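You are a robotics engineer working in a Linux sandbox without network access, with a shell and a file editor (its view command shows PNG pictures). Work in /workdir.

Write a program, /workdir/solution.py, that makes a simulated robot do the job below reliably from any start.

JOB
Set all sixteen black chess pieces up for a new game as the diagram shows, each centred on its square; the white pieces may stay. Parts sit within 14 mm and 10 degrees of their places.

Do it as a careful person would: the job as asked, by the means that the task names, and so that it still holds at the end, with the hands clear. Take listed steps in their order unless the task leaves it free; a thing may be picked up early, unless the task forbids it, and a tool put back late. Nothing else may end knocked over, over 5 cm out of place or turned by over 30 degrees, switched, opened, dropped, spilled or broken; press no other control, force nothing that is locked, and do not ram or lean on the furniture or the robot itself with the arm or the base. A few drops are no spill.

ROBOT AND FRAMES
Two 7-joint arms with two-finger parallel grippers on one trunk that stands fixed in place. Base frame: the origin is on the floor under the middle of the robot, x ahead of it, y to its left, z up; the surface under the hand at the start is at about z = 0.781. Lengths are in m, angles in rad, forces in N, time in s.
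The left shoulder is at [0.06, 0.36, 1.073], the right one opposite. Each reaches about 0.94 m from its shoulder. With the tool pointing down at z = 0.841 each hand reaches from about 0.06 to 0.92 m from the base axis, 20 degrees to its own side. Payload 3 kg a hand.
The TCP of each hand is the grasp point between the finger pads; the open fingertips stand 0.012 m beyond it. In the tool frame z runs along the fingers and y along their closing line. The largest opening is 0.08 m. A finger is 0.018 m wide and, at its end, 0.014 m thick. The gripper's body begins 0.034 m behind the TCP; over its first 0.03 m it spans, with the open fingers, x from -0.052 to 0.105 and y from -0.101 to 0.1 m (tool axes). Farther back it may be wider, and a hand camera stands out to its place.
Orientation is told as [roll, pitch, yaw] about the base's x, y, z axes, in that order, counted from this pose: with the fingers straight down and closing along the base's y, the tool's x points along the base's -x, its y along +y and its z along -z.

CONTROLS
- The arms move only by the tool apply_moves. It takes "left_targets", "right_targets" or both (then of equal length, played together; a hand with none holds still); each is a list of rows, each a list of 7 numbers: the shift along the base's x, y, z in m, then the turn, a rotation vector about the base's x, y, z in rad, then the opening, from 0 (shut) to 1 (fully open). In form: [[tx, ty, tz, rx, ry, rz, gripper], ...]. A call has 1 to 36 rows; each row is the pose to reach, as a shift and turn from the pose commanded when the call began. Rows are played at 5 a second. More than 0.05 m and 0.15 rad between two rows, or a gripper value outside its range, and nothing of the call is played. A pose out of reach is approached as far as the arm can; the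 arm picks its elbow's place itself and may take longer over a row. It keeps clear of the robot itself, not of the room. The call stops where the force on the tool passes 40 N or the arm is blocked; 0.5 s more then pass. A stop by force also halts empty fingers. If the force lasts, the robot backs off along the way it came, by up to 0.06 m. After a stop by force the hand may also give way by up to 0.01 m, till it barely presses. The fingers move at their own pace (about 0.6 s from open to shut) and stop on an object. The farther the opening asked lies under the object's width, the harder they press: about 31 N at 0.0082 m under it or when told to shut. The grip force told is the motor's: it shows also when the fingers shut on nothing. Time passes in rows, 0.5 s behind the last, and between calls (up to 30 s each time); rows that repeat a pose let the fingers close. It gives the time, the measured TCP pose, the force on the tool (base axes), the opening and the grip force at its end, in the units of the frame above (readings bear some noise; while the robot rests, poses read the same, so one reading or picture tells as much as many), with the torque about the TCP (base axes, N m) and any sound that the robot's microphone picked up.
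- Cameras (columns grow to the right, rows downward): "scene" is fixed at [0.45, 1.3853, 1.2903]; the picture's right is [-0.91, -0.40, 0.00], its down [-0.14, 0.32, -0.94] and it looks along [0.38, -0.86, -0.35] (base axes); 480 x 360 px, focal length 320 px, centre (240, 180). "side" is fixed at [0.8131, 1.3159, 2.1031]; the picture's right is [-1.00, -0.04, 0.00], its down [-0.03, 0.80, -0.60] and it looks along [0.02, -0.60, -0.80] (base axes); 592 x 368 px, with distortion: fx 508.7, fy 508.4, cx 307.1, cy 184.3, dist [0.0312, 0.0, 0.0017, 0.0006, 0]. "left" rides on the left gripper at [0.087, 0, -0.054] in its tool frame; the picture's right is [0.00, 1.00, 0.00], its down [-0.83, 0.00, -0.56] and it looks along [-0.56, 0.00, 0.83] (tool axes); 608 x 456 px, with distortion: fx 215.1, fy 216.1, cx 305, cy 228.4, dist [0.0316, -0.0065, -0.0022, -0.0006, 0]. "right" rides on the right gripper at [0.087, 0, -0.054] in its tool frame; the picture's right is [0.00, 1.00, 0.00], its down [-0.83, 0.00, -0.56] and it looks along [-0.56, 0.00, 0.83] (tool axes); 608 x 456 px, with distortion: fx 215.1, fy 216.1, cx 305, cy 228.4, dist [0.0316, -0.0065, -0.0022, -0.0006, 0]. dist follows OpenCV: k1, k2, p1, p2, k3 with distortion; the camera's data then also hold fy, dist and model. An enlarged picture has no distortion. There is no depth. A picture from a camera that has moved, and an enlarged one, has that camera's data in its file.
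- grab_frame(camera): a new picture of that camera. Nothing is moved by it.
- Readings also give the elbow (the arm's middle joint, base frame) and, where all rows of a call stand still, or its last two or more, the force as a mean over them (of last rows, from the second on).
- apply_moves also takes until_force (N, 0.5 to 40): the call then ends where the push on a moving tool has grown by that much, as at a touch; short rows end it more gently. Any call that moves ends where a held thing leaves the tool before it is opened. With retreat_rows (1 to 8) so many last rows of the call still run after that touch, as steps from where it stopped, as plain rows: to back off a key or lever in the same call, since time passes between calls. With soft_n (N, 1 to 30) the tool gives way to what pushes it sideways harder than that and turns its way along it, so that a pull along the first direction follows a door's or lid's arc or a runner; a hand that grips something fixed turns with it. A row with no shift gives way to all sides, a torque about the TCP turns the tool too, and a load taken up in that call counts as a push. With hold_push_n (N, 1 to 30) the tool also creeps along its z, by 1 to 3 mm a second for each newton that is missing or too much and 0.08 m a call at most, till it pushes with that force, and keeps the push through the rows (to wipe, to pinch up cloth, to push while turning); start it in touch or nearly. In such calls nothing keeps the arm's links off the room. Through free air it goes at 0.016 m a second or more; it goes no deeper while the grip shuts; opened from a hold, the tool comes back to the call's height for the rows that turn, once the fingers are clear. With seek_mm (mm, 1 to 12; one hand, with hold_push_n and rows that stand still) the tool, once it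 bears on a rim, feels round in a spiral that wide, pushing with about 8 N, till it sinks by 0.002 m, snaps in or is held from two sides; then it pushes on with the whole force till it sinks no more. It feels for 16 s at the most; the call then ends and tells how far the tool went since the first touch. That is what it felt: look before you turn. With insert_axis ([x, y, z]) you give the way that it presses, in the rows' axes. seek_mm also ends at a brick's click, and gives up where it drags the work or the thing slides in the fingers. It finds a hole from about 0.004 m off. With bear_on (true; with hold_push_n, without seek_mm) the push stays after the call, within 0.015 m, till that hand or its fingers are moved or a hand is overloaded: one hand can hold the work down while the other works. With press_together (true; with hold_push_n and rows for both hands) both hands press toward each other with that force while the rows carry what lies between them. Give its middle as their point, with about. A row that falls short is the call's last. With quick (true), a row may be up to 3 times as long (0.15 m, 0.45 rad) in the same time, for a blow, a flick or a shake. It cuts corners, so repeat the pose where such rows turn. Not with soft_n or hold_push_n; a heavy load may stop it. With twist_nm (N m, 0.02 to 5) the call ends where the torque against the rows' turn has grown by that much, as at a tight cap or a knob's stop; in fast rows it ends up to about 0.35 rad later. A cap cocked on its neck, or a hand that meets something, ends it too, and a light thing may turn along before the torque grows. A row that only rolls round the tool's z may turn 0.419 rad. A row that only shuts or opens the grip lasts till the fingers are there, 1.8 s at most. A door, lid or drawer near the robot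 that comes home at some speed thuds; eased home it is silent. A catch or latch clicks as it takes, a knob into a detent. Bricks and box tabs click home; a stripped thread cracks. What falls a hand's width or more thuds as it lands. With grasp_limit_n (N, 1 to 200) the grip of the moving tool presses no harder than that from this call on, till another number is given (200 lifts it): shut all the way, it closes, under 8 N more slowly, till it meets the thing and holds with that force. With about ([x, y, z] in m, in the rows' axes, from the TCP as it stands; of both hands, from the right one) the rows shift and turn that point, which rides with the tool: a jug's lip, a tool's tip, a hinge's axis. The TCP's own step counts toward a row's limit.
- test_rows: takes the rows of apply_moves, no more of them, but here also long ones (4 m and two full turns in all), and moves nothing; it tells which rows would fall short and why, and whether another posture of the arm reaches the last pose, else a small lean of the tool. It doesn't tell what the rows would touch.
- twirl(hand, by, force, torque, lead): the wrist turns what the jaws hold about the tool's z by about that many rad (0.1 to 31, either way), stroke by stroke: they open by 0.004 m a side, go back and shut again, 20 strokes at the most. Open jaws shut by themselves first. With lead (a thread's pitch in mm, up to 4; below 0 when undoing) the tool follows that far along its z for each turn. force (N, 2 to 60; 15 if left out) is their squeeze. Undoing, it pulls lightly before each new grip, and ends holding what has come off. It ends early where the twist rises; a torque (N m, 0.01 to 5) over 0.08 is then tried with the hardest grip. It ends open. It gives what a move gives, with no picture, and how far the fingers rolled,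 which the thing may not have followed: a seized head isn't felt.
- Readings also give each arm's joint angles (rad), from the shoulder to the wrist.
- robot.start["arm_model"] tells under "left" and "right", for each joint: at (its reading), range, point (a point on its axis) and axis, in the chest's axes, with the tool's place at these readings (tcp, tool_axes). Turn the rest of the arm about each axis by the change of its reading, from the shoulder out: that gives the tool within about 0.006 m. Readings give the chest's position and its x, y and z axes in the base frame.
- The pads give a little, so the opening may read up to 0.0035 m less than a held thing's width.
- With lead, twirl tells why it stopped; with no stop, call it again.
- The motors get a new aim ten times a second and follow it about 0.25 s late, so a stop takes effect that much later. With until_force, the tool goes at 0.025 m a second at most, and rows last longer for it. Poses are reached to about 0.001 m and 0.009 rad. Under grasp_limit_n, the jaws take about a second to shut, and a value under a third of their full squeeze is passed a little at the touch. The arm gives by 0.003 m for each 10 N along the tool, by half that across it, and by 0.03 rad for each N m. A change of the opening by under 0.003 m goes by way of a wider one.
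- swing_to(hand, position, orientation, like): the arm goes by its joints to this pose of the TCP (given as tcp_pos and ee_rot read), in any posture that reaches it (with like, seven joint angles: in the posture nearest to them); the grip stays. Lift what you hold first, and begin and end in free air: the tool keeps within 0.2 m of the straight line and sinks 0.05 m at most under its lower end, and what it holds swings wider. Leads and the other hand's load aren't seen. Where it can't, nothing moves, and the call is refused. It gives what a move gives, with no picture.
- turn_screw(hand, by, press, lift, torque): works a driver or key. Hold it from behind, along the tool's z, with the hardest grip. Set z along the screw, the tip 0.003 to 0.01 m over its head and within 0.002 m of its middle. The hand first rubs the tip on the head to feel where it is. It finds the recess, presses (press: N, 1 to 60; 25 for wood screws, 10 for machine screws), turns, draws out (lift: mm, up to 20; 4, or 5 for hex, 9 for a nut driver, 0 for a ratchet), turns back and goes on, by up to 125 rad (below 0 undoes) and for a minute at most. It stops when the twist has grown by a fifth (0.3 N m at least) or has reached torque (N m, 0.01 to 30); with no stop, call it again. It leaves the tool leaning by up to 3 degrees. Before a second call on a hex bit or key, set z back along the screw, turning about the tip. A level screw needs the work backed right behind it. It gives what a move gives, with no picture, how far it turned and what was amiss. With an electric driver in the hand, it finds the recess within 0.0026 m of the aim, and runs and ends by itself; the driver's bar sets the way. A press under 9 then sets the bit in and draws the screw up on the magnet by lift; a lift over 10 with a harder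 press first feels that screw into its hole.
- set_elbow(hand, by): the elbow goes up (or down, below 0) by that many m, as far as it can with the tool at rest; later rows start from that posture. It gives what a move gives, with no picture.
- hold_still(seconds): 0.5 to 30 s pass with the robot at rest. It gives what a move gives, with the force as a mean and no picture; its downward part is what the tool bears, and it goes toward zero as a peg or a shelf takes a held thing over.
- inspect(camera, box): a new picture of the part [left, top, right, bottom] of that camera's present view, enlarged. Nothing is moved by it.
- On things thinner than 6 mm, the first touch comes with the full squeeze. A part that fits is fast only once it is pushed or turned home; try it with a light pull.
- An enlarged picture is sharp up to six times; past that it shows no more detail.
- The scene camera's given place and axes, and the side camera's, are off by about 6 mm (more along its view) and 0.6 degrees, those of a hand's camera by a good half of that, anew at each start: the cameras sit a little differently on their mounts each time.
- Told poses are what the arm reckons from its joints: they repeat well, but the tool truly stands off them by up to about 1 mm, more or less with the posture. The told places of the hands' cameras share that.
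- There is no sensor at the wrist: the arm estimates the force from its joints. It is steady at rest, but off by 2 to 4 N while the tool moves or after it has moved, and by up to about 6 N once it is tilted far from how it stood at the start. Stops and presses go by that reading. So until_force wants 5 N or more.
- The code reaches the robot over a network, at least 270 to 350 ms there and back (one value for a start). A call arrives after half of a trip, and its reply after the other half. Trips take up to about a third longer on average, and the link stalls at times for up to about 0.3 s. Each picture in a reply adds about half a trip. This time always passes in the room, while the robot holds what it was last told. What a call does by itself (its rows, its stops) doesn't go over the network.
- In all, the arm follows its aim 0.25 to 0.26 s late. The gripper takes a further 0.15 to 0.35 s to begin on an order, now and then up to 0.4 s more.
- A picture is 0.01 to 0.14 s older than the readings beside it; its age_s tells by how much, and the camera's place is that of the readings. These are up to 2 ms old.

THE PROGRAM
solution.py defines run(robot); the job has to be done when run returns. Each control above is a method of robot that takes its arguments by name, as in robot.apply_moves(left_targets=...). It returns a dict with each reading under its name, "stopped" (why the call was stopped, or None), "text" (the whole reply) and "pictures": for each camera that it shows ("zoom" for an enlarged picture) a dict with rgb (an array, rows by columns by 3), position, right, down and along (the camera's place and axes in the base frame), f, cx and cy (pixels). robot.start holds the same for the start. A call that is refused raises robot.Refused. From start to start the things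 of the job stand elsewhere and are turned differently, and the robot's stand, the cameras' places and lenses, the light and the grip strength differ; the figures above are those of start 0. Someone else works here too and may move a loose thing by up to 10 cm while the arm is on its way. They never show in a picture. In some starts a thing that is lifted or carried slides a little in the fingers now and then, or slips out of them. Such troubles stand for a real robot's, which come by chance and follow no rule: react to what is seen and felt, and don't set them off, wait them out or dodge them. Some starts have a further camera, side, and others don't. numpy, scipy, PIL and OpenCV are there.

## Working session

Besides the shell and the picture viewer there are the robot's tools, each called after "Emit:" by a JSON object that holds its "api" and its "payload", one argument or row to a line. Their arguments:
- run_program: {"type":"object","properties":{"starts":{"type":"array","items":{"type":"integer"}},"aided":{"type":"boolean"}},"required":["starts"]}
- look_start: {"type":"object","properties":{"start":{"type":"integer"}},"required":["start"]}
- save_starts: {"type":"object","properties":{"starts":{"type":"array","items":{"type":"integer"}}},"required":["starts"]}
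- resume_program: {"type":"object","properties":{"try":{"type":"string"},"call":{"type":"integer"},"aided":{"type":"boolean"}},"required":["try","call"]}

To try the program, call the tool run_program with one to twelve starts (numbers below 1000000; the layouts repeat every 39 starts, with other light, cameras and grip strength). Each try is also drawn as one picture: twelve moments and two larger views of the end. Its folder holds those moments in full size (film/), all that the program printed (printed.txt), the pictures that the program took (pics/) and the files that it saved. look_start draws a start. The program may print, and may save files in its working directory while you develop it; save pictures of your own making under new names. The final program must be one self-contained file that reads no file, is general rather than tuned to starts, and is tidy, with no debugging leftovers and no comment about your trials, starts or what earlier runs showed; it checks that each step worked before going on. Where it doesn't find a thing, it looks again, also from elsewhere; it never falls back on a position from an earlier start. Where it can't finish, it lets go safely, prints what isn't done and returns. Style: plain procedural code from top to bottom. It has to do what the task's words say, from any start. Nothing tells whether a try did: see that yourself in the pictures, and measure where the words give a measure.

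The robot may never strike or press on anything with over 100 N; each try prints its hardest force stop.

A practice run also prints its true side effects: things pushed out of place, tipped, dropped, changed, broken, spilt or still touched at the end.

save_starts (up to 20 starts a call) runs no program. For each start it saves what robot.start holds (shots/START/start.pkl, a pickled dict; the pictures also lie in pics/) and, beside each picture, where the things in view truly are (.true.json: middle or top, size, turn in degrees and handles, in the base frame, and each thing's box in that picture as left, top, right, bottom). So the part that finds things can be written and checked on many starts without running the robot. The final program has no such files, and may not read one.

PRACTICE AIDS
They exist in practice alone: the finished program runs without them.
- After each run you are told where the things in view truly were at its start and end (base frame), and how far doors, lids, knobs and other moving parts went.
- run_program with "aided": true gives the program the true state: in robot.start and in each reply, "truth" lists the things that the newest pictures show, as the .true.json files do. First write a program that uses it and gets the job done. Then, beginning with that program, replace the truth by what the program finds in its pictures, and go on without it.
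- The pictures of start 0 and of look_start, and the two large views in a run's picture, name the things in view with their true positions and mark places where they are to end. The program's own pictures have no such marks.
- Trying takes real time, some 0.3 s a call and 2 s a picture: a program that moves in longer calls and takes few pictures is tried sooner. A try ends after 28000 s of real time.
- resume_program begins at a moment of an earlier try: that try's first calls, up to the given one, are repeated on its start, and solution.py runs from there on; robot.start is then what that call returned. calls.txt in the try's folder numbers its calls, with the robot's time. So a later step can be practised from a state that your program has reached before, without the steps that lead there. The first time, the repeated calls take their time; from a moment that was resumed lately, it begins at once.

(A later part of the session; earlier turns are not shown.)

```bash
cd /workdir; wc -l src/*.py; cat build.sh; cat src/a_base.py src/e_arm.py
```

```text
  175 src/a_base.py
   68 src/b_calib.py
  120 src/c_shapes.py
  292 src/d_detect.py
   60 src/e_arm.py
  386 src/f_plan.py
  288 src/g_act.py
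 1389 total
#!/bin/bash
cd /workdir; cat src/*.py > solution.py; [ "$1" = final ] || cat devtail.py >> solution.py; python -c "import solution"
import functools
import itertools
from collections import Counter

import cv2
import numpy as np
from scipy.optimize import least_squares, linear_sum_assignment
from scipy.spatial import cKDTree
from scipy.spatial.transform import Rotation

PITCH = 0.054
HOLE_STEP = 0.01965
BOARD_HALF = 4 * PITCH
BOARD_STEP = 0.010
PLATE_HALF = 0.2945
PLATE_Z = 0.781
SCREW_PLACE = 0.282
TABLE_DROP = 0.041
# Areas in the board's frame, as the lowest and highest x, then y.
FREE_TABLE = (-0.52, 0.13, -0.39, 0.33)
SEARCH_AREAS = {"black": (-PLATE_HALF, PLATE_HALF) * 2, "white": (-PLATE_HALF, 0.165, -PLATE_HALF, PLATE_HALF),
                "fallen": FREE_TABLE}

HANDS = ("right", "left")
SIDE = {"right": -1.0, "left": 1.0}
TOOL_DOWN = np.diag([-1.0, 1.0, -1.0])
MAX_GAP = 0.08
SHOULDER = np.array([0.06, 0.36, 1.073])
UPPER_ARM, FOREARM, FOREARM_BEND = 0.3266, 0.3928, 0.212
WRIST_OFFSET, FLANGE_LENGTH = 0.088, 0.207
UP = np.array([0.0, 0.0, 1.0])

CELL, MAP_CORNER, MAP_SIZE = 0.002, (0.15, -0.6), (520, 600)
MARGINS = (0.004, 0.007, 0.010)
CARRY_LIFT = 0.010
MAX_MISS, MAX_TILT, MAX_TURN = 0.007, np.radians(10), np.radians(15)
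YAWS = np.radians(np.arange(-255, 256, 15))
LEANS = (0, 10, -10, 20, -20, 28, -28, 35, -35)
LYING_LEANS = (0, 12, -12, 25, -25, 35, 42, 48)
TRANSIT_HEIGHT = 0.15
WIDE_BOX = [90, 0, 518, 321]
# Poses of the left hand (x, y, z, yaw, lean), the survey's from the board's middle; the right hand mirrors them.
PARKED = (0.60, 0.63, 0.99, 0.0, 0.0)
SURVEY = ((-0.31, 0.10, 0.19, -0.2, 0.3), (-0.21, 0.0, 0.21, 0.6, 0.1),
          (-0.18, 0.11, 0.26, 0.0, 0.17), (-0.08, 0.24, 0.23, -1.15, 0.1))
SEARCH = ((-0.05, 0.05, 0.24, -0.5, 0.0), (-0.13, 0.33, 0.17, 0.0, 0.0),
          (-0.41, 0.19, 0.16, -0.3, 0.0), (-0.33, 0.08, 0.17, 0.0, -0.2))
SURVEY_SHIFTS = ((0.0, 0.0, 0.0), (-0.02, 0.04, 0.02), (0.01, -0.04, -0.01))
LOOKOUTS = ((0.52, 0.22, 1.12, 0.0, 0.3), (0.62, 0.30, 1.10, -0.4, 0.2))
MAX_ROUNDS, MAX_IDLE_ROUNDS = 25, 6


def turn(axis, angle):
    return Rotation.from_rotvec(np.asarray(axis, float) * angle).as_matrix()


def wrapped(angle):
    return (angle + np.pi) % (2 * np.pi) - np.pi


def tool_axes(yaw, lean):
    """Tool axes for a heading; a positive lean swings the fingers out along that heading."""
    yaw, lean = np.broadcast_arrays(yaw, lean)
    cy, sy, cl, sl = np.cos(yaw), np.sin(yaw), np.cos(lean), np.sin(lean)
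    return np.stack([-cl * cy, -sy, sl * cy, -cl * sy, cy, sl * sy, -sl, 0 * sl, -cl], -1).reshape(*yaw.shape, 3, 3)


def hand_boxes(gap):
    """The hand as boxes in the tool frame, each given by its low and its high corner."""
    g = 500 * gap
    boxes = [[-20, -102, -64, 20, 102, -34], [-32, -106, -125, 32, 104, -64],
             [-53, -18, -85, -26, 18, -46], [73, -14, -84, 111, 14, -49],
             [28, -6, -100, 75, 6, -70], [-46, -46, -260, 46, 46, -105],
             [-9, g, -6, 9, g + 15, 12], [-10, g + 5, -15, 10, g + 21, -6], [-11, g + 9, -34, 11, g + 27, -15],
             [-9, -g - 15, -6, 9, -g, 12], [-10, -g - 21, -15, 10, -g - 5, -6], [-11, -g - 27, -34, 11, -g - 9, -15]]
    return np.array(boxes, float).reshape(-1, 2, 3) / 1000


def box_corners(box):
    return np.array(list(itertools.product(*box.T)))


def tool_pose(job, hand):
    reading = job["reading"]
    axes = Rotation.from_euler("xyz", reading[hand + "_ee_rot"]).as_matrix() @ TOOL_DOWN
    return np.array(reading[hand + "_tcp_pos"], float), axes


def finger_gap(job, hand):
    return job["reading"][hand + "_finger_gap"]


def camera_of(view, mount):
    """Place and axes (rows: right, down, along) of a view's camera, corrected for its mount."""
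    return view["position"] + mount[:3] @ view["axes"], turn(mount[3:], -1.0) @ view["axes"]


def project(view, points, camera=None):
    """Pixels and depths of points given in the base frame."""
    place, axes = camera or view["camera"]
    local = (points - place) @ axes.T
    depth = np.maximum(local[..., 2], 1e-3)
    x, y = local[..., 0] / depth, local[..., 1] / depth
    if view["dist"] is not None:
        k1, k2, p1, p2, k3 = view["dist"]
        r2 = np.minimum(x * x + y * y, 4.0)
        scale = 1 + r2 * (k1 + r2 * (k2 + r2 * k3))
        x, y = (x * scale + 2 * p1 * x * y + p2 * (r2 + 2 * x * x),
                y * scale + 2 * p2 * x * y + p1 * (r2 + 2 * y * y))
    return np.stack([view["fx"] * x + view["cx"], view["fy"] * y + view["cy"]], -1), depth


def make_view(job, hand, picture):
    """A hand camera's picture with its geometry and the mask of what the hand leaves free."""
    view = {"hand": hand, "rgb": np.asarray(picture["rgb"]), "position": np.array(picture["position"], float),
            "axes": np.array([picture["right"], picture["down"], picture["along"]], float),
            "fx": picture["f"], "fy": picture.get("fy", picture["f"]),
            "cx": picture["cx"], "cy": picture["cy"], "dist": picture.get("dist")}
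    view["camera"] = camera_of(view, job["mount"][hand])
    view["tool"] = place, axes = tool_pose(job, hand)
    hidden = np.zeros(view["rgb"].shape[:2], np.uint8)
    boxes = hand_boxes(finger_gap(job, hand))
    for box in boxes[[0, 6, 7, 8, 9, 10, 11]]:
        grown = box + np.array([[-0.004], [0.004]])
        pixels, _ = project(view, place + box_corners(grown) @ axes.T)
        cv2.fillConvexPoly(hidden, cv2.convexHull(np.clip(pixels, -9000, 9000).astype(np.int32)), 1)
    view["free"] = hidden == 0
    return view


def sample(image, pixels, outside=0.0):
    pixels = pixels.astype(np.float32)
    return cv2.remap(image, pixels[..., 0], pixels[..., 1], cv2.INTER_LINEAR,
                     borderMode=cv2.BORDER_CONSTANT, borderValue=outside)


def log_brightness(view):
    return np.log(view["rgb"].astype(np.float32).mean(2) + 5)


def to_base(board, local):
    """Base-frame points from points in the board's frame (origin: middle of its top)."""
    return np.asarray(local, float) @ turn(UP, board[3]).T + board[:3]


def to_board(board, points):
    return (np.asarray(points, float) - board[:3]) @ turn(UP, board[3])


def find_plate(views):
    """Coarse pose of the pale square plate under the board, and the contrast along its edges."""
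    cell, reach = 0.003, 130
    xs, ys = np.arange(0.2, 1.45, cell), np.arange(-0.75, 0.75, cell)
    ground = np.stack([*np.meshgrid(xs, ys, indexing="ij"), np.full((len(xs), len(ys)), PLATE_Z)], -1)
    images = [np.where(view["free"], log_brightness(view), np.nan).astype(np.float32) for view in views]
    slopes = []
    for normal in 0.004 * np.eye(3)[:2]:
        steps = np.array([sample(image, project(view, ground + normal)[0], np.nan)
                          - sample(image, project(view, ground - normal)[0], np.nan)
                          for view, image in zip(views, images)])
        seen = np.maximum(np.isfinite(steps).sum(0), 1)
        slopes.append((np.nansum(np.clip(steps, -0.5, 0.5), 0) / seen).astype(np.float32))
    best = (0.0, None)
    for yaw in np.radians(np.arange(-15, 15.1, 1.0)):
        axes, score = turn(UP, yaw).T, 0.0
        for k in (0, 1):
            kernel = np.zeros((2 * reach + 1, 2 * reach + 1), np.float32)
            for sign in (1, -1):
                edge = PLATE_HALF * (sign * axes[k] + np.linspace(-1, 1, 200)[:, None] * axes[1 - k])
                np.add.at(kernel, tuple(np.round(edge[:, :2] / cell).astype(int).T + reach), -sign / 800)
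            score = score + cv2.filter2D(slopes[k], -1, kernel, borderType=cv2.BORDER_CONSTANT)
        i, j = np.unravel_index(np.argmax(score), score.shape)
        if score[i, j] > best[0]:
            best = (float(score[i, j]), np.array([xs[i], ys[j], PLATE_Z + BOARD_STEP, yaw]))
    return best


def unit(vectors):
    return vectors / np.maximum(np.linalg.norm(vectors, axis=-1, keepdims=True), 1e-9)


def dot(a, b):
    return (a * b).sum(-1)


def across(vectors, directions):
    return unit(vectors - dot(vectors, directions)[..., None] * directions)


def bearing(hand, place):
    return np.arctan2(place[..., 1] - SIDE[hand] * SHOULDER[1], place[..., 0] - SHOULDER[0])


def hand_pose(job, hand):
    """The hand's present pose as (x, y, z, yaw, lean), with the yaw wound as the last joint is."""
    place, axes = tool_pose(job, hand)
    rough = bearing(hand, place) + SIDE[hand] * job["reading"][hand + "_joint angles"][6]
    yaw = np.arctan2(-axes[0, 1], axes[1, 1])
    return np.array([*place, rough + wrapped(yaw - rough), np.arctan2(-axes[2, 0], -axes[2, 2])])


def arm_posture(hand, poses):
    """For poses (x, y, z, yaw, lean) with the elbow up: the wrist's place, its reach and the last three joints."""
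    shoulder = SHOULDER * (1, SIDE[hand], 1)
    axes = tool_axes(poses[..., 3], poses[..., 4])
    fingers = axes[..., 2]
    flange = poses[..., :3] - FLANGE_LENGTH * fingers
    offset = across(flange - shoulder, fingers)
    for _ in range(6):
        wrist = flange - WRIST_OFFSET * offset
        stretch = np.linalg.norm(wrist - shoulder, axis=-1)
        cosine = (stretch ** 2 + FOREARM ** 2 - UPPER_ARM ** 2) / (2 * stretch * FOREARM)
        dip = (np.arccos(np.clip(cosine, -1, 1)) + FOREARM_BEND)[..., None]
        outward = unit(wrist - shoulder)
        forearm = np.cos(dip) * outward + np.sin(dip) * across(-UP, outward)
        offset = across(forearm, fingers)
    roll = np.arccos(np.clip(dot(unit(np.cross(UP, outward)), unit(np.cross(forearm, fingers))), -1, 1))
    bend = np.arccos(np.clip(dot(forearm, fingers), -1, 1))
    rough = SIDE[hand] * (poses[..., 3] - bearing(hand, poses))
    twist = np.arctan2(-SIDE[hand] * dot(offset, axes[..., 1]), -dot(offset, axes[..., 0]))
    return wrist, stretch, roll, bend, rough + wrapped(twist - rough)


def ramp(value, easy, limit):
    """0 up to the easy value, rising to 1 at the limit, and endless past it."""
    share = np.maximum((value - easy) / (limit - easy), 0)
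    return np.where(share > 1, np.inf, share ** 2)


def strain(hand, poses, terrain):
    """How awkward poses are for an arm; endless where it can't take them or its wrist would come too low."""
    wrist, stretch, roll, bend, twist = arm_posture(hand, poses)
    room = wrist[..., 2] - look_up(terrain["wide"], wrist[..., 0], wrist[..., 1]) - 0.05 * np.sin(roll)
    return (2 * ramp(stretch, 0.67, 0.712) + ramp(roll, 0.7, 1.7) + 2 * ramp(bend, 0.8, 0.35)
            + ramp(twist, 1.0, 1.85) + ramp(twist, -2.5, -3.4) + ramp(room, 0.11, 0.075))
```

```bash
cd /workdir; cat src/f_plan.py
```

```text
def look_up(image, x, y):
    """Values of a height map at base-frame places."""
    u, v = (np.reshape((a - low) / CELL, (-1, np.shape(a)[-1] if np.ndim(a) else 1)).astype(np.float32)
            for a, low in ((y, MAP_CORNER[1]), (x, MAP_CORNER[0])))
    return cv2.remap(image, u, v, cv2.INTER_NEAREST, borderMode=cv2.BORDER_REPLICATE).reshape(np.shape(x))


def disc(radius):
    return cv2.getStructuringElement(cv2.MORPH_ELLIPSE, (2 * round(radius / CELL) + 1,) * 2)


def bare_ground(board):
    """Height map of the board, the plate and the table, raised where other things stand about."""
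    cells = np.stack([*np.mgrid[:MAP_SIZE[0], :MAP_SIZE[1]], np.zeros(MAP_SIZE)], -1) * CELL + (*MAP_CORNER, 0)
    x, y, _ = np.moveaxis(to_board(board, cells), -1, 0)
    on_screw = np.hypot(np.minimum(np.abs(x), np.abs(x + SCREW_PLACE)), np.abs(y) - SCREW_PLACE) < 0.0065
    zones = [(x > PLATE_HALF - 0.02, 0.4), ((x > 0.135) & (np.abs(y) > PLATE_HALF - 0.005), 0.11), (x > 0.168, 0.09),
             (y > PLATE_HALF + 0.055, 0.045), (y > PLATE_HALF + 0.02, 0.025),
             (on_screw, 0.003 - BOARD_STEP), (on_label(x, y), 0.001 - BOARD_STEP)]
    ground = np.select([zone for zone, _ in zones], [board[2] + rise for _, rise in zones], surface_z(board, cells))
    return cv2.dilate(ground.astype(np.float32), disc(0.002))


def terrain_of(job, pieces):
    """Height maps of the ground with some pieces, grown by each of the margins, and a widely grown one for the wrist."""
    tops = np.zeros(MAP_SIZE, np.float32)
    for piece in pieces:
        points = piece_points(piece)
        cells = np.round((points[:, :2] - MAP_CORNER) / CELL).astype(int)
        np.maximum.at(tops, tuple(np.clip(cells, 0, np.array(MAP_SIZE) - 1).T), points[:, 2])
    maps = [np.maximum(job["ground"], cv2.dilate(tops, disc(margin)) + np.float32(margin)) for margin in MARGINS]
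    return {"maps": maps, "wide": cv2.dilate(maps[0], np.ones((65, 65), np.uint8))}


def others(job, piece):
    return [other for other in job["pieces"] if other is not piece]


def underside(points):
    """The lowest and outermost of the points over each cell of a coarse grid."""
    points = points[np.argsort(points[:, 2] - 0.3 * np.hypot(points[:, 0], points[:, 1]))]
    cells = np.round(points[:, :2] / 0.005) @ (1000, 1)
    return points[np.unique(cells, return_index=True)[1]].astype(np.float32)


@functools.lru_cache(None)
def hand_underside(gap_mm, lean_degrees):
    """Underside of the hand about its TCP at a heading of zero; all but the fingers get some slack."""
    parts = []
    for index, box in enumerate(hand_boxes(gap_mm / 1000)):
        ticks = [np.linspace(low, high, int((high - low) / 0.004) + 2) for low, high in box.T]
        points = np.stack(np.meshgrid(*ticks), -1).reshape(-1, 3) @ tool_axes(0, np.radians(lean_degrees)).T
        parts.append(points - 0.004 * UP * (index < 6))
    points = underside(np.vstack(parts))
    return points[points[:, 2] < 0.12]


def outline(gap, lean, load=None):
    """Underside of the hand, and of a piece that is given in the tool's frame."""
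    points = hand_underside(round(1000 * gap), round(np.degrees(lean)))
    if load is None:
        return points
    return np.vstack([points, underside(piece_points(load) @ tool_axes(0, lean).T)])


def needed_height(image, points, poses):
    """For each pose, the lowest TCP height at which the points stay above a height map."""
    x, y, _, yaw, _ = poses.astype(np.float32).T[..., None]
    cos, sin = np.cos(yaw), np.sin(yaw)
    heights = look_up(image, x + cos * points[:, 0] - sin * points[:, 1], y + sin * points[:, 0] + cos * points[:, 1])
    return (heights - points[:, 2]).max(1)


def pose_costs(hand, poses, points, terrain):
    """Cost of coming straight down into poses: the arm's strain, and how close the hand gets to things."""
    costs = strain(hand, poses, terrain) + strain(hand, poses + (0, 0, 0.09, 0, 0), terrain)
    usable = np.isfinite(costs)
    if usable.any():
        for image, penalty in zip(terrain["maps"], (np.inf, 2.5, 1.0)):
            blocked = needed_height(image, points, poses[usable]) > poses[usable, 2] + 0.0005
            costs[usable] += np.where(blocked, penalty, 0)
    return costs + (poses[:, 4] / 0.6) ** 2


def in_frame(piece, place, axes):
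    """The piece as seen from a frame, such as the tool's."""
    return dict(piece, foot=(piece["foot"] - place) @ axes, axes=axes.T @ piece["axes"])


def from_frame(load, place, axes):
    return dict(load, foot=place + axes @ load["foot"], axes=axes @ load["axes"])


def frame_of(pose):
    return pose[:3], tool_axes(pose[3], pose[4])


def azimuth(vector):
    return np.arctan2(vector[1], vector[0])


def grip_span(load, reach=0.0):
    """From where to where along the closing line a piece in the tool's frame lies between the pads, or near them."""
    x, y, z = piece_points(load).T
    between = y[(np.abs(x) < 0.009 + reach) & (z < 0.012 + reach) & (z > -0.008 - 4 * reach)]
    return np.array([between.min(), between.max()] if len(between) else [0.0, 0.0])


def opening_for(piece, pose):
    slack = (0.020 if is_lying(piece) else 0.014) + 0.008 * (clue_for(piece) == "fallen")
    return 2 * np.abs(grip_span(in_frame(piece, *frame_of(pose)), 0.003)).max() + slack


def standing_grips(piece):
    """Groups of poses that take a standing piece by its head; those of a group hold it alike."""
    place = piece["foot"] + GRIP_HEIGHT[piece["kind"]][0] * piece["axes"][:, 2]
    groups = [YAWS]
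    if piece["kind"] == "knight":
        groups = azimuth(piece["axes"][:, 0]) + np.pi * np.array([[-2, 0, 2], [-1, 1, 3]])
    return [np.array([(*place, yaw, lean) for yaw in yaws]) for yaws in groups for lean in np.radians(LEANS)]


def lying_grips(job, piece):
    """Groups of poses that take a lying piece by its head or its base, with the hand just clear of the ground."""
    groups = []
    heading = azimuth(piece["axes"][:, 2])
    choices = [(GRIP_HEIGHT[piece["kind"]][1], lean) for lean in LYING_LEANS] + [(0.004, lean) for lean in LEANS[:5]]
    for (along, lean), flip in itertools.product(choices, (0, 1)):
        place = piece["foot"] + along * piece["axes"][:, 2]
        poses = np.array([(*place, heading + (2 * k + flip) * np.pi, np.radians(lean) * (2 * flip - 1))
                          for k in (-1, 0, 1)])
        poses[:, :3] += grip_span(in_frame(piece, *frame_of(poses[0]))).mean() * frame_of(poses[0])[1][:, 1]
        points = np.vstack([outline(opening_for(piece, poses[0]) - shut, poses[0, 4]) for shut in (0.0, 0.02)])
        poses[:, 2] = max(place[2], needed_height(job["ground"], points, poses[:1])[0] + 0.0015)
        sideways, _, depth = (place - poses[0, :3]) @ frame_of(poses[0])[1]
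        if abs(sideways) < 0.0075 and depth < 0.009:
            groups.append(poses)
    return groups


def ways_to_take(job, piece, terrain):
    """The groups of grips that either hand can reach, with their costs and the opening, the cheapest first."""
    ways = []
    for poses in lying_grips(job, piece) if is_lying(piece) else standing_grips(piece):
        opening = opening_for(piece, poses[0])
        for hand in HANDS:
            costs = pose_costs(hand, poses, outline(opening, poses[0, 4]), terrain) + setbacks(job, hand, poses)
            costs += 0.15 * np.abs(poses[:, 3] - hand_pose(job, hand)[3]) + 0.5 * (hand != job["working"])
            if np.isfinite(costs.min()):
                ways.append({"hand": hand, "poses": poses, "costs": costs, "opening": opening})
    return sorted(ways, key=lambda way: way["costs"].min())


def setbacks(job, hand, poses):
    """Extra cost of poses near those that have already gone wrong."""
    costs = np.zeros(len(poses))
    for other_hand, pose in job["failures"]:
        costs += 3.0 * (other_hand == hand) * (np.abs(poses - pose) < (0.015, 0.015, 0.03, 0.4, 0.12)).all(1)
    return costs


def resting_poses(board, load, spot, yaws, lean):
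    """Poses that rest a held piece on the ground, with its foot (or, if it lies, its middle) at a spot."""
    level = from_frame(load, np.zeros(3), tool_axes(0, lean))
    anchor = piece_middle(level) if is_lying(level) else level["foot"]
    x = spot[0] - np.cos(yaws) * anchor[0] + np.sin(yaws) * anchor[1]
    y = spot[1] - np.sin(yaws) * anchor[0] - np.cos(yaws) * anchor[1]
    z = surface_z(board, spot) - piece_points(level, "points")[:, 2].min() + 0.0003
    return np.stack(np.broadcast_arrays(x, y, z, yaws, lean), -1)


def upright_lean(load):
    """The lean of the tool at which a held piece stands straight."""
    return np.arctan2(-load["axes"][0, 2], -load["axes"][2, 2])


def best_move(job, piece, ways, spot, terrain, goal):
    """Cheapest way to bring a piece to a spot, to "stand", to stand "square" (a knight facing left) or to "lie"."""
    best = None
    for way in ways:
        if best and way["costs"].min() > best["cost"]:
            break
        hand, takes = way["hand"], way["poses"]
        load = in_frame(piece, *frame_of(takes[0]))
        leans = [(takes[0, 4], 0.0)]
        if goal != "lie" and is_lying(piece):
            upright = upright_lean(load)
            leans = [(upright - np.sign(upright) * short, 4 * short) for short in (0.0, 0.12, 0.22)]
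        yaws = YAWS
        level = tool_axes(0, leans[0][0]) @ load["axes"]
        if goal == "lie":
            yaws = job["board"][3] + np.radians([-495, -225, -135, 135, 225, 495]) - azimuth(level[:, 2])
        elif goal == "square" and piece["kind"] == "knight":
            yaws = job["board"][3] + np.pi / 2 - azimuth(level[:, 0]) + 2 * np.pi * np.arange(-1, 2)
        for lean, extra in leans:
            if abs(lean) > 1.2:
                continue
            puts = resting_poses(job["board"], load, spot, yaws, lean)
            costs = pose_costs(hand, puts, outline(way["opening"], lean, load), terrain) + setbacks(job, hand, puts)
            costs = way["costs"][:, None] + costs + extra + 0.3 * np.abs(takes[:, 3:4] - puts[:, 3])
            i, j = np.unravel_index(np.argmin(costs), costs.shape)
            if costs[i, j] < (best["cost"] if best else np.inf):
                best = {"cost": costs[i, j], "piece": piece, "hand": hand, "take": takes[i], "put": puts[j],
                        "opening": way["opening"], "spot": spot, "goal": goal}
    return dearer(best, 6 * miss(piece, spot) * is_lying(piece))


def outcome(move):
    """The piece as a move leaves it."""
    piece = from_frame(in_frame(move["piece"], *frame_of(move["take"])), *frame_of(move["put"]))
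    if move["goal"] == "lie":
        return piece
    return make_piece(piece["kind"], piece["colour"], move["spot"], spin=azimuth(piece["axes"][:, 0]))


def carry_route(hand, start, end, gap, load, terrain):
    """The poses of a route between two poses that keeps a held piece low and goes round other pieces."""
    shares = np.linspace(0, 1, 49)
    sideways = unit(np.cross(UP, end[:3] - start[:3]))
    detours = np.array(list(itertools.product(np.arange(-5, 6) * 0.022, repeat=2)))
    bends = np.array([np.interp(shares, (0, 0.25, 0.75, 1), (0, *detour, 0)) for detour in detours])
    routes = np.repeat((start + shares[:, None] * (end - start))[None], len(detours), 0)
    routes[..., :3] += bends[..., None] * sideways
    heights = np.full(len(routes), max(start[2], end[2]))
    for stage in np.array_split(np.arange(len(shares)), 1 + int(abs(end[4] - start[4]) / 0.12)):
        points = outline(gap, routes[0, stage, 4].mean(), load)
        needed = needed_height(terrain["maps"][-1], points, routes[:, stage].reshape(-1, 5))
        heights = np.maximum(heights, needed.reshape(len(routes), -1).max(1))
    routes[..., 2] = heights[:, None] + CARRY_LIFT
    lengths = np.linalg.norm(np.diff(routes[..., :2], axis=1), axis=2).sum(1)
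    costs = 40 * (heights - max(start[2], end[2])) + 4 * lengths + np.minimum(strain(hand, routes, terrain), 40).max(1) / 2
    best = np.argmin(costs)
    return routes[best, [0, 12, 36, 48]], costs[best]


def squares(board):
    """The kind of piece and the place for each square of the first two ranks; the A file is on the robot's left."""
    return [(kind, to_base(board, ((rank - 3.5) * PITCH, (3.5 - file) * PITCH, 0)))
            for rank, kinds in enumerate((BACK_RANK, ["pawn"] * 8)) for file, kind in enumerate(kinds)]


def miss(piece, place):
    return np.linalg.norm(piece["foot"][:2] - place[:2])


def sits_well(job, piece, square):
    """Whether a piece stands straight on the middle of a square, and a knight faces left."""
    facing = abs(wrapped(azimuth(piece["axes"][:, 0]) - job["board"][3] - np.pi / 2))
    return miss(piece, square) < MAX_MISS and tilt_of(piece) < MAX_TILT and (piece["kind"] != "knight" or facing < MAX_TURN)


def unplaced(job):
    """Each black piece that isn't yet standing on a square of its kind, with the square that it is to go to."""
    pieces = [piece for piece in job["pieces"] if piece["colour"] == "black"]
    targets = squares(job["board"])
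    costs = np.array([[1e3 if piece["kind"] != kind else miss(piece, place) ** 2 - (miss(piece, place) < 0.02)
                       for kind, place in targets] for piece in pieces]).reshape(len(pieces), len(targets))
    pairs = [(pieces[i], targets[j][1]) for i, j in zip(*linear_sum_assignment(costs))]
    return [(piece, place) for piece, place in pairs if not sits_well(job, piece, place)]


def has_room(job, piece, spot):
    """Whether a piece could stand at a spot without touching another."""
    return all(np.linalg.norm(piece_points(other, "points")[:, :2] - spot[:2], axis=1).min()
               > SHAPES[piece["kind"]]["radius"] + 0.007 for other in others(job, piece))


def spare_spots(job, piece, square, taken=()):
    """Free places on the front margin and the near ranks where a piece can wait, the handiest first."""
    xs = (-0.255, *((np.arange(4) - 3.5) * PITCH))
    spots = to_base(job["board"], [(x, y, 0) for x in xs for y in (np.arange(6) - 2.5) * PITCH])
    spots[:, 2] = surface_z(job["board"], spots)
    spots = [spot for spot in spots if has_room(job, piece, spot) and miss(piece, spot) > 0.03
             and all(np.linalg.norm(spot - place) > 0.045 for place in (square, *taken))]
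    return sorted(spots, key=lambda spot: miss(piece, spot) + 1.5 * np.linalg.norm(spot - square))


def cheapest(moves, count):
    """The cheapest of the first few moves that are possible."""
    return min(itertools.islice(filter(None, moves), count), key=lambda move: move["cost"], default=None)


def dearer(move, extra):
    return move and dict(move, cost=move["cost"] + extra)


def onward(job, move, terrain, spots, goal):
    """The move, with the cost of a second one that takes the piece on to one of the spots; None if there is none."""
    if move is None:
        return None
    piece = outcome(move)
    ways = ways_to_take(job, piece, terrain)
    second = cheapest((best_move(job, piece, ways, spot, terrain, goal) for spot in spots), 6)
    return second and dearer(move, second["cost"])


def raising_move(job, piece, square):
    """A move that stands a lying piece up, or else lays it where it can be stood up."""
    terrain = terrain_of(job, others(job, piece))
    ways = ways_to_take(job, piece, terrain)
    spots = spare_spots(job, piece, square)
    if piece["kind"] != "knight" and has_room(job, piece, square):
        spots.insert(0, square)
    direct = cheapest((dearer(best_move(job, piece, ways, spot, terrain, "stand"), 1.5 * (spot is not square))
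                       for spot in spots), 16)
    if direct and direct["cost"] < 9:
        return direct
    laying = (best_move(job, piece, ways, spot, terrain, "lie") for spot in spots)
    indirect = cheapest((onward(job, move, terrain, spots, "stand") for move in laying), 8)
    return cheapest([direct, dearer(indirect, 3.0)], 2)


def in_the_way(job, piece, move):
    """Whether a piece stands where the hand takes or puts another."""
    image = terrain_of(job, [piece])["maps"][0]
    load = in_frame(move["piece"], *frame_of(move["take"]))
    return any(needed_height(image, outline(move["opening"], pose[4], held), pose[None])[0] > pose[2] + 0.0005
               for pose, held in ((move["take"], None), (move["put"], load)))


def clearing_move(job, piece, square):
    """A move that takes a standing black piece out of the way of raising a lying one."""
    standing = [other for other in job["pieces"] if other["colour"] == "black" and not is_lying(other)]
    fixed = [other for other in job["pieces"] if not any(other is one for one in standing)]
    plan = raising_move(dict(job, pieces=fixed), piece, square)
    for blocker in [other for other in standing if plan and in_the_way(job, other, plan)]:
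        terrain = terrain_of(job, others(job, blocker))
        ways = ways_to_take(job, blocker, terrain)
        goals = [(place, "square") for other, place in unplaced(job) if other is blocker and has_room(job, other, place)]
        goals += [(spot, "stand") for spot in spare_spots(job, blocker, blocker["foot"])]
        for spot, goal in goals:
            move = best_move(job, blocker, ways, spot, terrain, goal)
            if move and not in_the_way(job, outcome(move), plan):
                return move
    return None


def placing_move(job, todo):
    """The easiest move of a standing piece to its square; the back rank is filled first where that can be done."""
    options = []
    for piece, square in todo:
        if has_room(job, piece, square):
            terrain = terrain_of(job, others(job, piece))
            move = best_move(job, piece, ways_to_take(job, piece, terrain), square, terrain, "square")
            if move:
                options.append((dearer(move, 2.0 * (piece["kind"] == "pawn")), terrain))
    moves = []
    for move, terrain in sorted(options, key=lambda option: option[0]["cost"])[:6]:
        load = in_frame(move["piece"], *frame_of(move["take"]))
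        moves.append(dearer(move, carry_route(move["hand"], move["take"], move["put"], move["opening"], load, terrain)[1]))
    return cheapest(moves, 6)


def waiting_move(job, todo):
    """A move of a standing piece to a spare spot, to free a square or to get a better grip from there."""
    wanted = [square for _, square in todo]
    for piece, square in sorted(todo, key=lambda pair: min(miss(pair[0], place) for place in wanted)):
        terrain = terrain_of(job, others(job, piece))
        ways = ways_to_take(job, piece, terrain)
        moves = (best_move(job, piece, ways, spot, terrain, "stand") for spot in spare_spots(job, piece, square, wanted))
        if has_room(job, piece, square):
            moves = (onward(job, move, terrain, [square], "square") for move in moves)
        move = cheapest(moves, 4)
        if move:
            return move
    return None


def move_among(job, todo):
    """The next thing to do for some pieces; lying ones come first, while there is most room."""
    for plan, (piece, square) in itertools.product((raising_move, clearing_move), todo):
        move = is_lying(piece) and plan(job, piece, square)
        if move:
            return move
    standing = [(piece, square) for piece, square in todo if not is_lying(piece)]
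    return placing_move(job, standing) or waiting_move(job, standing)


def next_move(job):
    """The next thing to do; a piece that has given trouble several times waits till the others are done."""
    todo = unplaced(job)
    easy = [(piece, square) for piece, square in todo
            if sum(miss(piece, pose) < 0.06 for _, pose in job["failures"]) < 3]
    return move_among(job, easy) or len(easy) < len(todo) and move_among(job, todo)
```

```bash
cd /workdir; cat src/g_act.py
```

```text
def command(job, name, **arguments):
    """Give the robot an order and keep its readings; tells whether it was carried out to its end."""
    try:
        job["reading"] = getattr(job["robot"], name)(**arguments)
    except job["robot"].Refused as refusal:
        print(f"{name} was refused: {refusal}")
        return False
    return not job["reading"]["stopped"]


def arrived(job, hand, pose, tolerance):
    error = hand_pose(job, hand) - pose
    return np.linalg.norm(error[:3]) < tolerance and np.linalg.norm(error[3:]) < 6 * tolerance


def travel(job, hand, poses, gap, steps=0.04, **options):
    """Go straight from pose to pose, by so many metres a row; tells whether the hand got there unstopped."""
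    path, last = [], hand_pose(job, hand)
    for pose, step in zip(poses, np.broadcast_to(steps, len(poses))):
        change = pose - last
        count = int(max(1, np.ceil(np.linalg.norm(change[:3]) / step), np.ceil(np.linalg.norm(change[3:]) / 0.12)))
        path += [last + change * share for share in np.arange(1, count + 1) / count] + [pose]
        last = pose
    del path[-1]
    while path:
        start = hand_pose(job, hand)
        place, axes = tool_pose(job, hand)
        part = list(itertools.takewhile(lambda pose: np.abs(pose - start)[3:].sum() < 1.7, path[:36])) or path[:1]
        path = path[len(part):]
        rows = [[*(pose[:3] - place), *Rotation.from_matrix(frame_of(pose)[1] @ axes.T).as_rotvec(), gap / MAX_GAP]
                for pose in part]
        if not command(job, "apply_moves", **{hand + "_targets": np.array(rows).tolist()}, **options):
            return False
        if not arrived(job, hand, part[-1], 0.015):
            return False
    return True


def set_gap(job, hand, gap):
    return command(job, "apply_moves", **{hand + "_targets": [[0, 0, 0, 0, 0, 0, gap / MAX_GAP]]})


def at_height(pose, z):
    return np.array([pose[0], pose[1], z, pose[3], pose[4]])


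def transit(job, hand, goal, gap):
    """Go to a pose above the pieces, changing the lean where on the way the arm finds that easiest."""
    start = hand_pose(job, hand)
    safe = job["board"][2] + TRANSIT_HEIGHT
    first, last = at_height(start, max(start[2], safe)), at_height(goal, max(goal[2], safe))
    middles = [np.append(first[:4] + share * (last[:4] - first[:4]), lean)
               for share in (0.5, 0.0, 1.0) for lean in ((first[4] + last[4]) / 2, first[4], last[4], 0.0)]
    terrain = {"wide": job["ground"]}
    worst = [np.minimum(strain(hand, np.vstack([np.linspace(first, middle, 12), np.linspace(middle, last, 12)]),
                               terrain), 40).max() for middle in middles]
    best = int(np.argmin(np.array(worst) + 0.5 * (np.arange(len(worst)) > 0)))
    poses = [first] * bool(first[2] > start[2] + 0.002) + [middles[best]] * (best > 0) + [last]
    return travel(job, hand, poses + [goal] * bool(last[2] > goal[2]), gap)


def mirrored(pose, hand):
    return np.array(pose) * (1, SIDE[hand], 1, SIDE[hand], 1)


def park(job, hand):
    """Bring a hand to rest beside the board; tells whether it is there."""
    pose = mirrored(PARKED, hand)
    return arrived(job, hand, pose, 0.02) or any(transit(job, hand, pose, 0.04) for _ in range(2))


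def straighten(job, hand):
    """If the shoulder or the wrist has flipped or the elbow has sunk, swing back to the arm's first posture."""
    joints = job["reading"][hand + "_joint angles"]
    if abs(joints[0]) < 1.5 and abs(joints[4]) < 2.0 and job["reading"][hand + "_elbow"][2] > SHOULDER[2] + 0.08:
        return
    if park(job, hand):
        command(job, "swing_to", hand=hand, position=job["reading"][hand + "_tcp_pos"],
                orientation=job["reading"][hand + "_ee_rot"], like=job["robot"].start[hand + "_joint angles"])


def get_ready(job, hand):
    """Park the other hand and put this one's arm in order; tells whether the way is free."""
    job["working"] = hand
    free = all(park(job, other) for other in HANDS if other != hand)
    straighten(job, hand)
    return free


def adopt_board(job, views):
    """Take the board's rough pose from some views; tells whether they show it."""
    contrast, board = find_plate(views) if views else (0.0, None)
    if contrast > 0.15:
        job["board"], job["ground"] = board, bare_ground(board)
    return contrast > 0.15


def find_board(job):
    """Find the board in the first pictures, or else in new ones from other places; tells whether it was found."""
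    if adopt_board(job, [make_view(job, hand, job["robot"].start["pictures"][hand]) for hand in HANDS]):
        return True
    for pose in LOOKOUTS:
        views = []
        for hand in HANDS:
            travel(job, hand, [mirrored(pose, hand)], MAX_GAP)
            views.append(make_view(job, hand, job["robot"].grab_frame(camera=hand)["pictures"][hand]))
        if adopt_board(job, views):
            return True
    return False


def take_view(job, hand):
    return make_view(job, hand, job["robot"].inspect(camera=hand, box=WIDE_BOX)["pictures"]["zoom"])


def look(job, hand):
    view = take_view(job, hand)
    add_evidence(view, job["board"])
    return view


def tour(job, poses):
    """Views by both hands from poses about the board, which shift a little after each round that got nowhere."""
    views = []
    shift = np.array([*SURVEY_SHIFTS[job["idle"] % len(SURVEY_SHIFTS)], 0, 0])
    for hand in sorted(HANDS, key=lambda hand: hand != job["working"]):
        if not get_ready(job, hand):
            continue
        command(job, "set_elbow", hand=hand, by=0.15)
        for pose in poses:
            pose = mirrored(pose + shift, hand)
            pose = np.array([*to_base(job["board"], pose[:3]), pose[3] + job["board"][3], pose[4]])
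            transit(job, hand, pose, MAX_GAP)
            views.append(take_view(job, hand))
    return views


def survey(job):
    """Find all pieces afresh, from further places if some are missing; tells whether the board was seen well."""
    views, job["pieces"] = [], []
    for poses in (SURVEY, SEARCH):
        views += tour(job, poses)
        if not (views and calibrate(job, views)):
            adopt_board(job, views)
            return False
        for view in views:
            add_evidence(view, job["board"])
        black = find_black_pieces(views, job["board"])
        if len(black) == len(FULL_SET):
            break
    black += find_fallen_pieces(views, job["board"], black)
    job["pieces"] = black + [piece for piece, _ in find_pieces(views, job["board"], "white", black)]
    job["ground"] = bare_ground(job["board"])
    return True


def hover_pose(job, pose, gap):
    """The pose straight above, with all of the hand higher than the tallest piece."""
    return at_height(pose, job["board"][2] + SHAPES["king"]["height"] + 0.012 - outline(gap, pose[4])[:, 2].min())


def viewing_pose(job, pose, gap):
    """A pose above another from which the hand's camera sees what is below it."""
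    return hover_pose(job, np.append(pose[:4], np.clip(pose[4], *np.radians([-20, 20]))), gap)


def confirm(job, hand, piece):
    """Bring a piece's pose up to date from a close look; tells whether all in that view is as it should be."""
    view = look(job, hand)
    maps = unexplained([view], others(job, piece), clue_for(piece))
    if is_lying(piece):
        seen, _ = refine_lying([view], maps, job["board"], piece, (0.003, 0.0015, 0.0007, 0.0003))
    else:
        seen, _ = refine([view], maps, piece, (0, 1))
    if purity([view], maps, seen) < 0.2 or miss(seen, piece["foot"]) > 0.015:
        return False
    piece.update(seen)
    return job["idle"] > 0 or stray_area(view, job["pieces"]) < 150


def follow(take, before, piece):
    """A grip planned for a piece's earlier pose, moved along to its present one."""
    axis = 2 if is_lying(piece) else 0
    swing = wrapped(azimuth(piece["axes"][:, axis]) - azimuth(before["axes"][:, axis]))
    place = piece["foot"] + turn(UP, swing) @ (take[:3] - before["foot"])
    return np.array([place[0], place[1], take[2], take[3] + swing, take[4]])


def let_go(job, hand, gap):
    """Open the fingers where they are and rise clear of the pieces; tells whether that was done."""
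    opened = any(set_gap(job, hand, gap) for _ in range(2))
    pose = hand_pose(job, hand)
    return opened and travel(job, hand, [at_height(pose, max(pose[2], hover_pose(job, pose, gap)[2]))], gap, 0.025)


def pick_up(job, move, take):
    """Come down over the piece and grip it; gives the piece in the tool's frame, or None."""
    hand, opening = move["hand"], move["opening"]
    approach = [hover_pose(job, take, opening), at_height(take, take[2] + 0.01), take]
    if not travel(job, hand, approach, opening, (0.03, 0.02, 0.005)) or not arrived(job, hand, take, 0.004):
        return None
    load = in_frame(move["piece"], *tool_pose(job, hand))
    span = grip_span(load)
    load["foot"][1] -= span.mean()
    gripped = set_gap(job, hand, 0.0) and abs(finger_gap(job, hand) + 0.001 - np.ptp(span)) < 0.3 * np.ptp(span)
    return load if gripped else None


def is_holding(job, hand):
    return finger_gap(job, hand) > 0.0015


def carry(job, move, load, end):
    """Carry the held piece to a pose and lower it till it touches; tells whether it got there in the fingers."""
    hand, terrain = move["hand"], terrain_of(job, others(job, move["piece"]))
    route, _ = carry_route(hand, hand_pose(job, hand), end, move["opening"], load, terrain)
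    above = at_height(end, min(route[-1, 2], end[2] + 0.025))
    if not travel(job, hand, [*route, above], 0.0, (0.02, 0.025, 0.025, 0.025, 0.02)):
        return False
    return travel(job, hand, [end], 0.0, 0.004, until_force=9) or is_holding(job, hand)


def carry_out(job, move):
    """Do one move, checking each step; tells whether the known places of the pieces still hold."""
    hand, piece, opening = move["hand"], move["piece"], move["opening"]
    before = dict(piece)
    if not (get_ready(job, hand) and transit(job, hand, viewing_pose(job, move["take"], opening), opening)
            and confirm(job, hand, piece)):
        job["failures"].append((hand, move["take"]))
        return False
    take = follow(move["take"], before, piece)
    if np.linalg.norm(take[:3] - move["take"][:3]) > 0.004 or abs(take[3] - move["take"][3]) > 0.2:
        return True
    load = pick_up(job, move, take)
    if load is None:
        job["failures"].append((hand, move["take"]))
        let_go(job, hand, opening)
        return False
    put = resting_poses(job["board"], load, move["spot"], move["put"][3], move["put"][4])
    if not carry(job, move, load, put):
        if is_holding(job, hand):
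            job["failures"] += [(hand, move["take"]), (hand, move["put"])]
            carry(job, move, load, take)
        let_go(job, hand, opening)
        return False
    job["moves"] += 1
    piece.update(outcome(dict(move, take=take, put=put)))
    if not let_go(job, hand, opening):
        return False
    if abs(put[4]) > 0.4 and not travel(job, hand, [viewing_pose(job, put, opening)], opening):
        return False
    return confirm(job, hand, piece)


def left_to_do(job):
    """In words, what keeps the job from being done, as far as the pieces are known."""
    missing = len(FULL_SET) - sum(piece["colour"] == "black" for piece in job["pieces"])
    return ([f"{missing} of the black pieces could not be found"] * (missing > 0)
            + [f"a {piece['colour']} {piece['kind']} is not set on its place" for piece, _ in unplaced(job)])


def set_up_pieces(job):
    """Survey and move pieces by turns, till a survey shows the job done or several rounds in a row get nowhere."""
    for _ in range(MAX_ROUNDS):
        moves_before = job["moves"]
        if survey(job) and not left_to_do(job):
            return
        for _ in range(30):
            move = next_move(job)
            if not move or not carry_out(job, move):
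                break
        job["idle"] = job["idle"] + 1 if job["moves"] == moves_before else 0
        if job["idle"] >= MAX_IDLE_ROUNDS:
            break
    survey(job)


def run(robot):
    job = {"robot": robot, "reading": robot.start, "mount": {hand: np.zeros(6) for hand in HANDS},
           "pieces": [], "failures": [], "working": "right", "moves": 0, "idle": 0}
    if not find_board(job):
        print("Not done: the board could not be found, so no piece was moved.")
        return
    set_up_pieces(job)
    undone = left_to_do(job) + [f"the {hand} hand is not parked" for hand in HANDS if not park(job, hand)]
    print("Not done: " + "; ".join(undone) + "." if undone else "All sixteen black pieces stand on their squares.")
```

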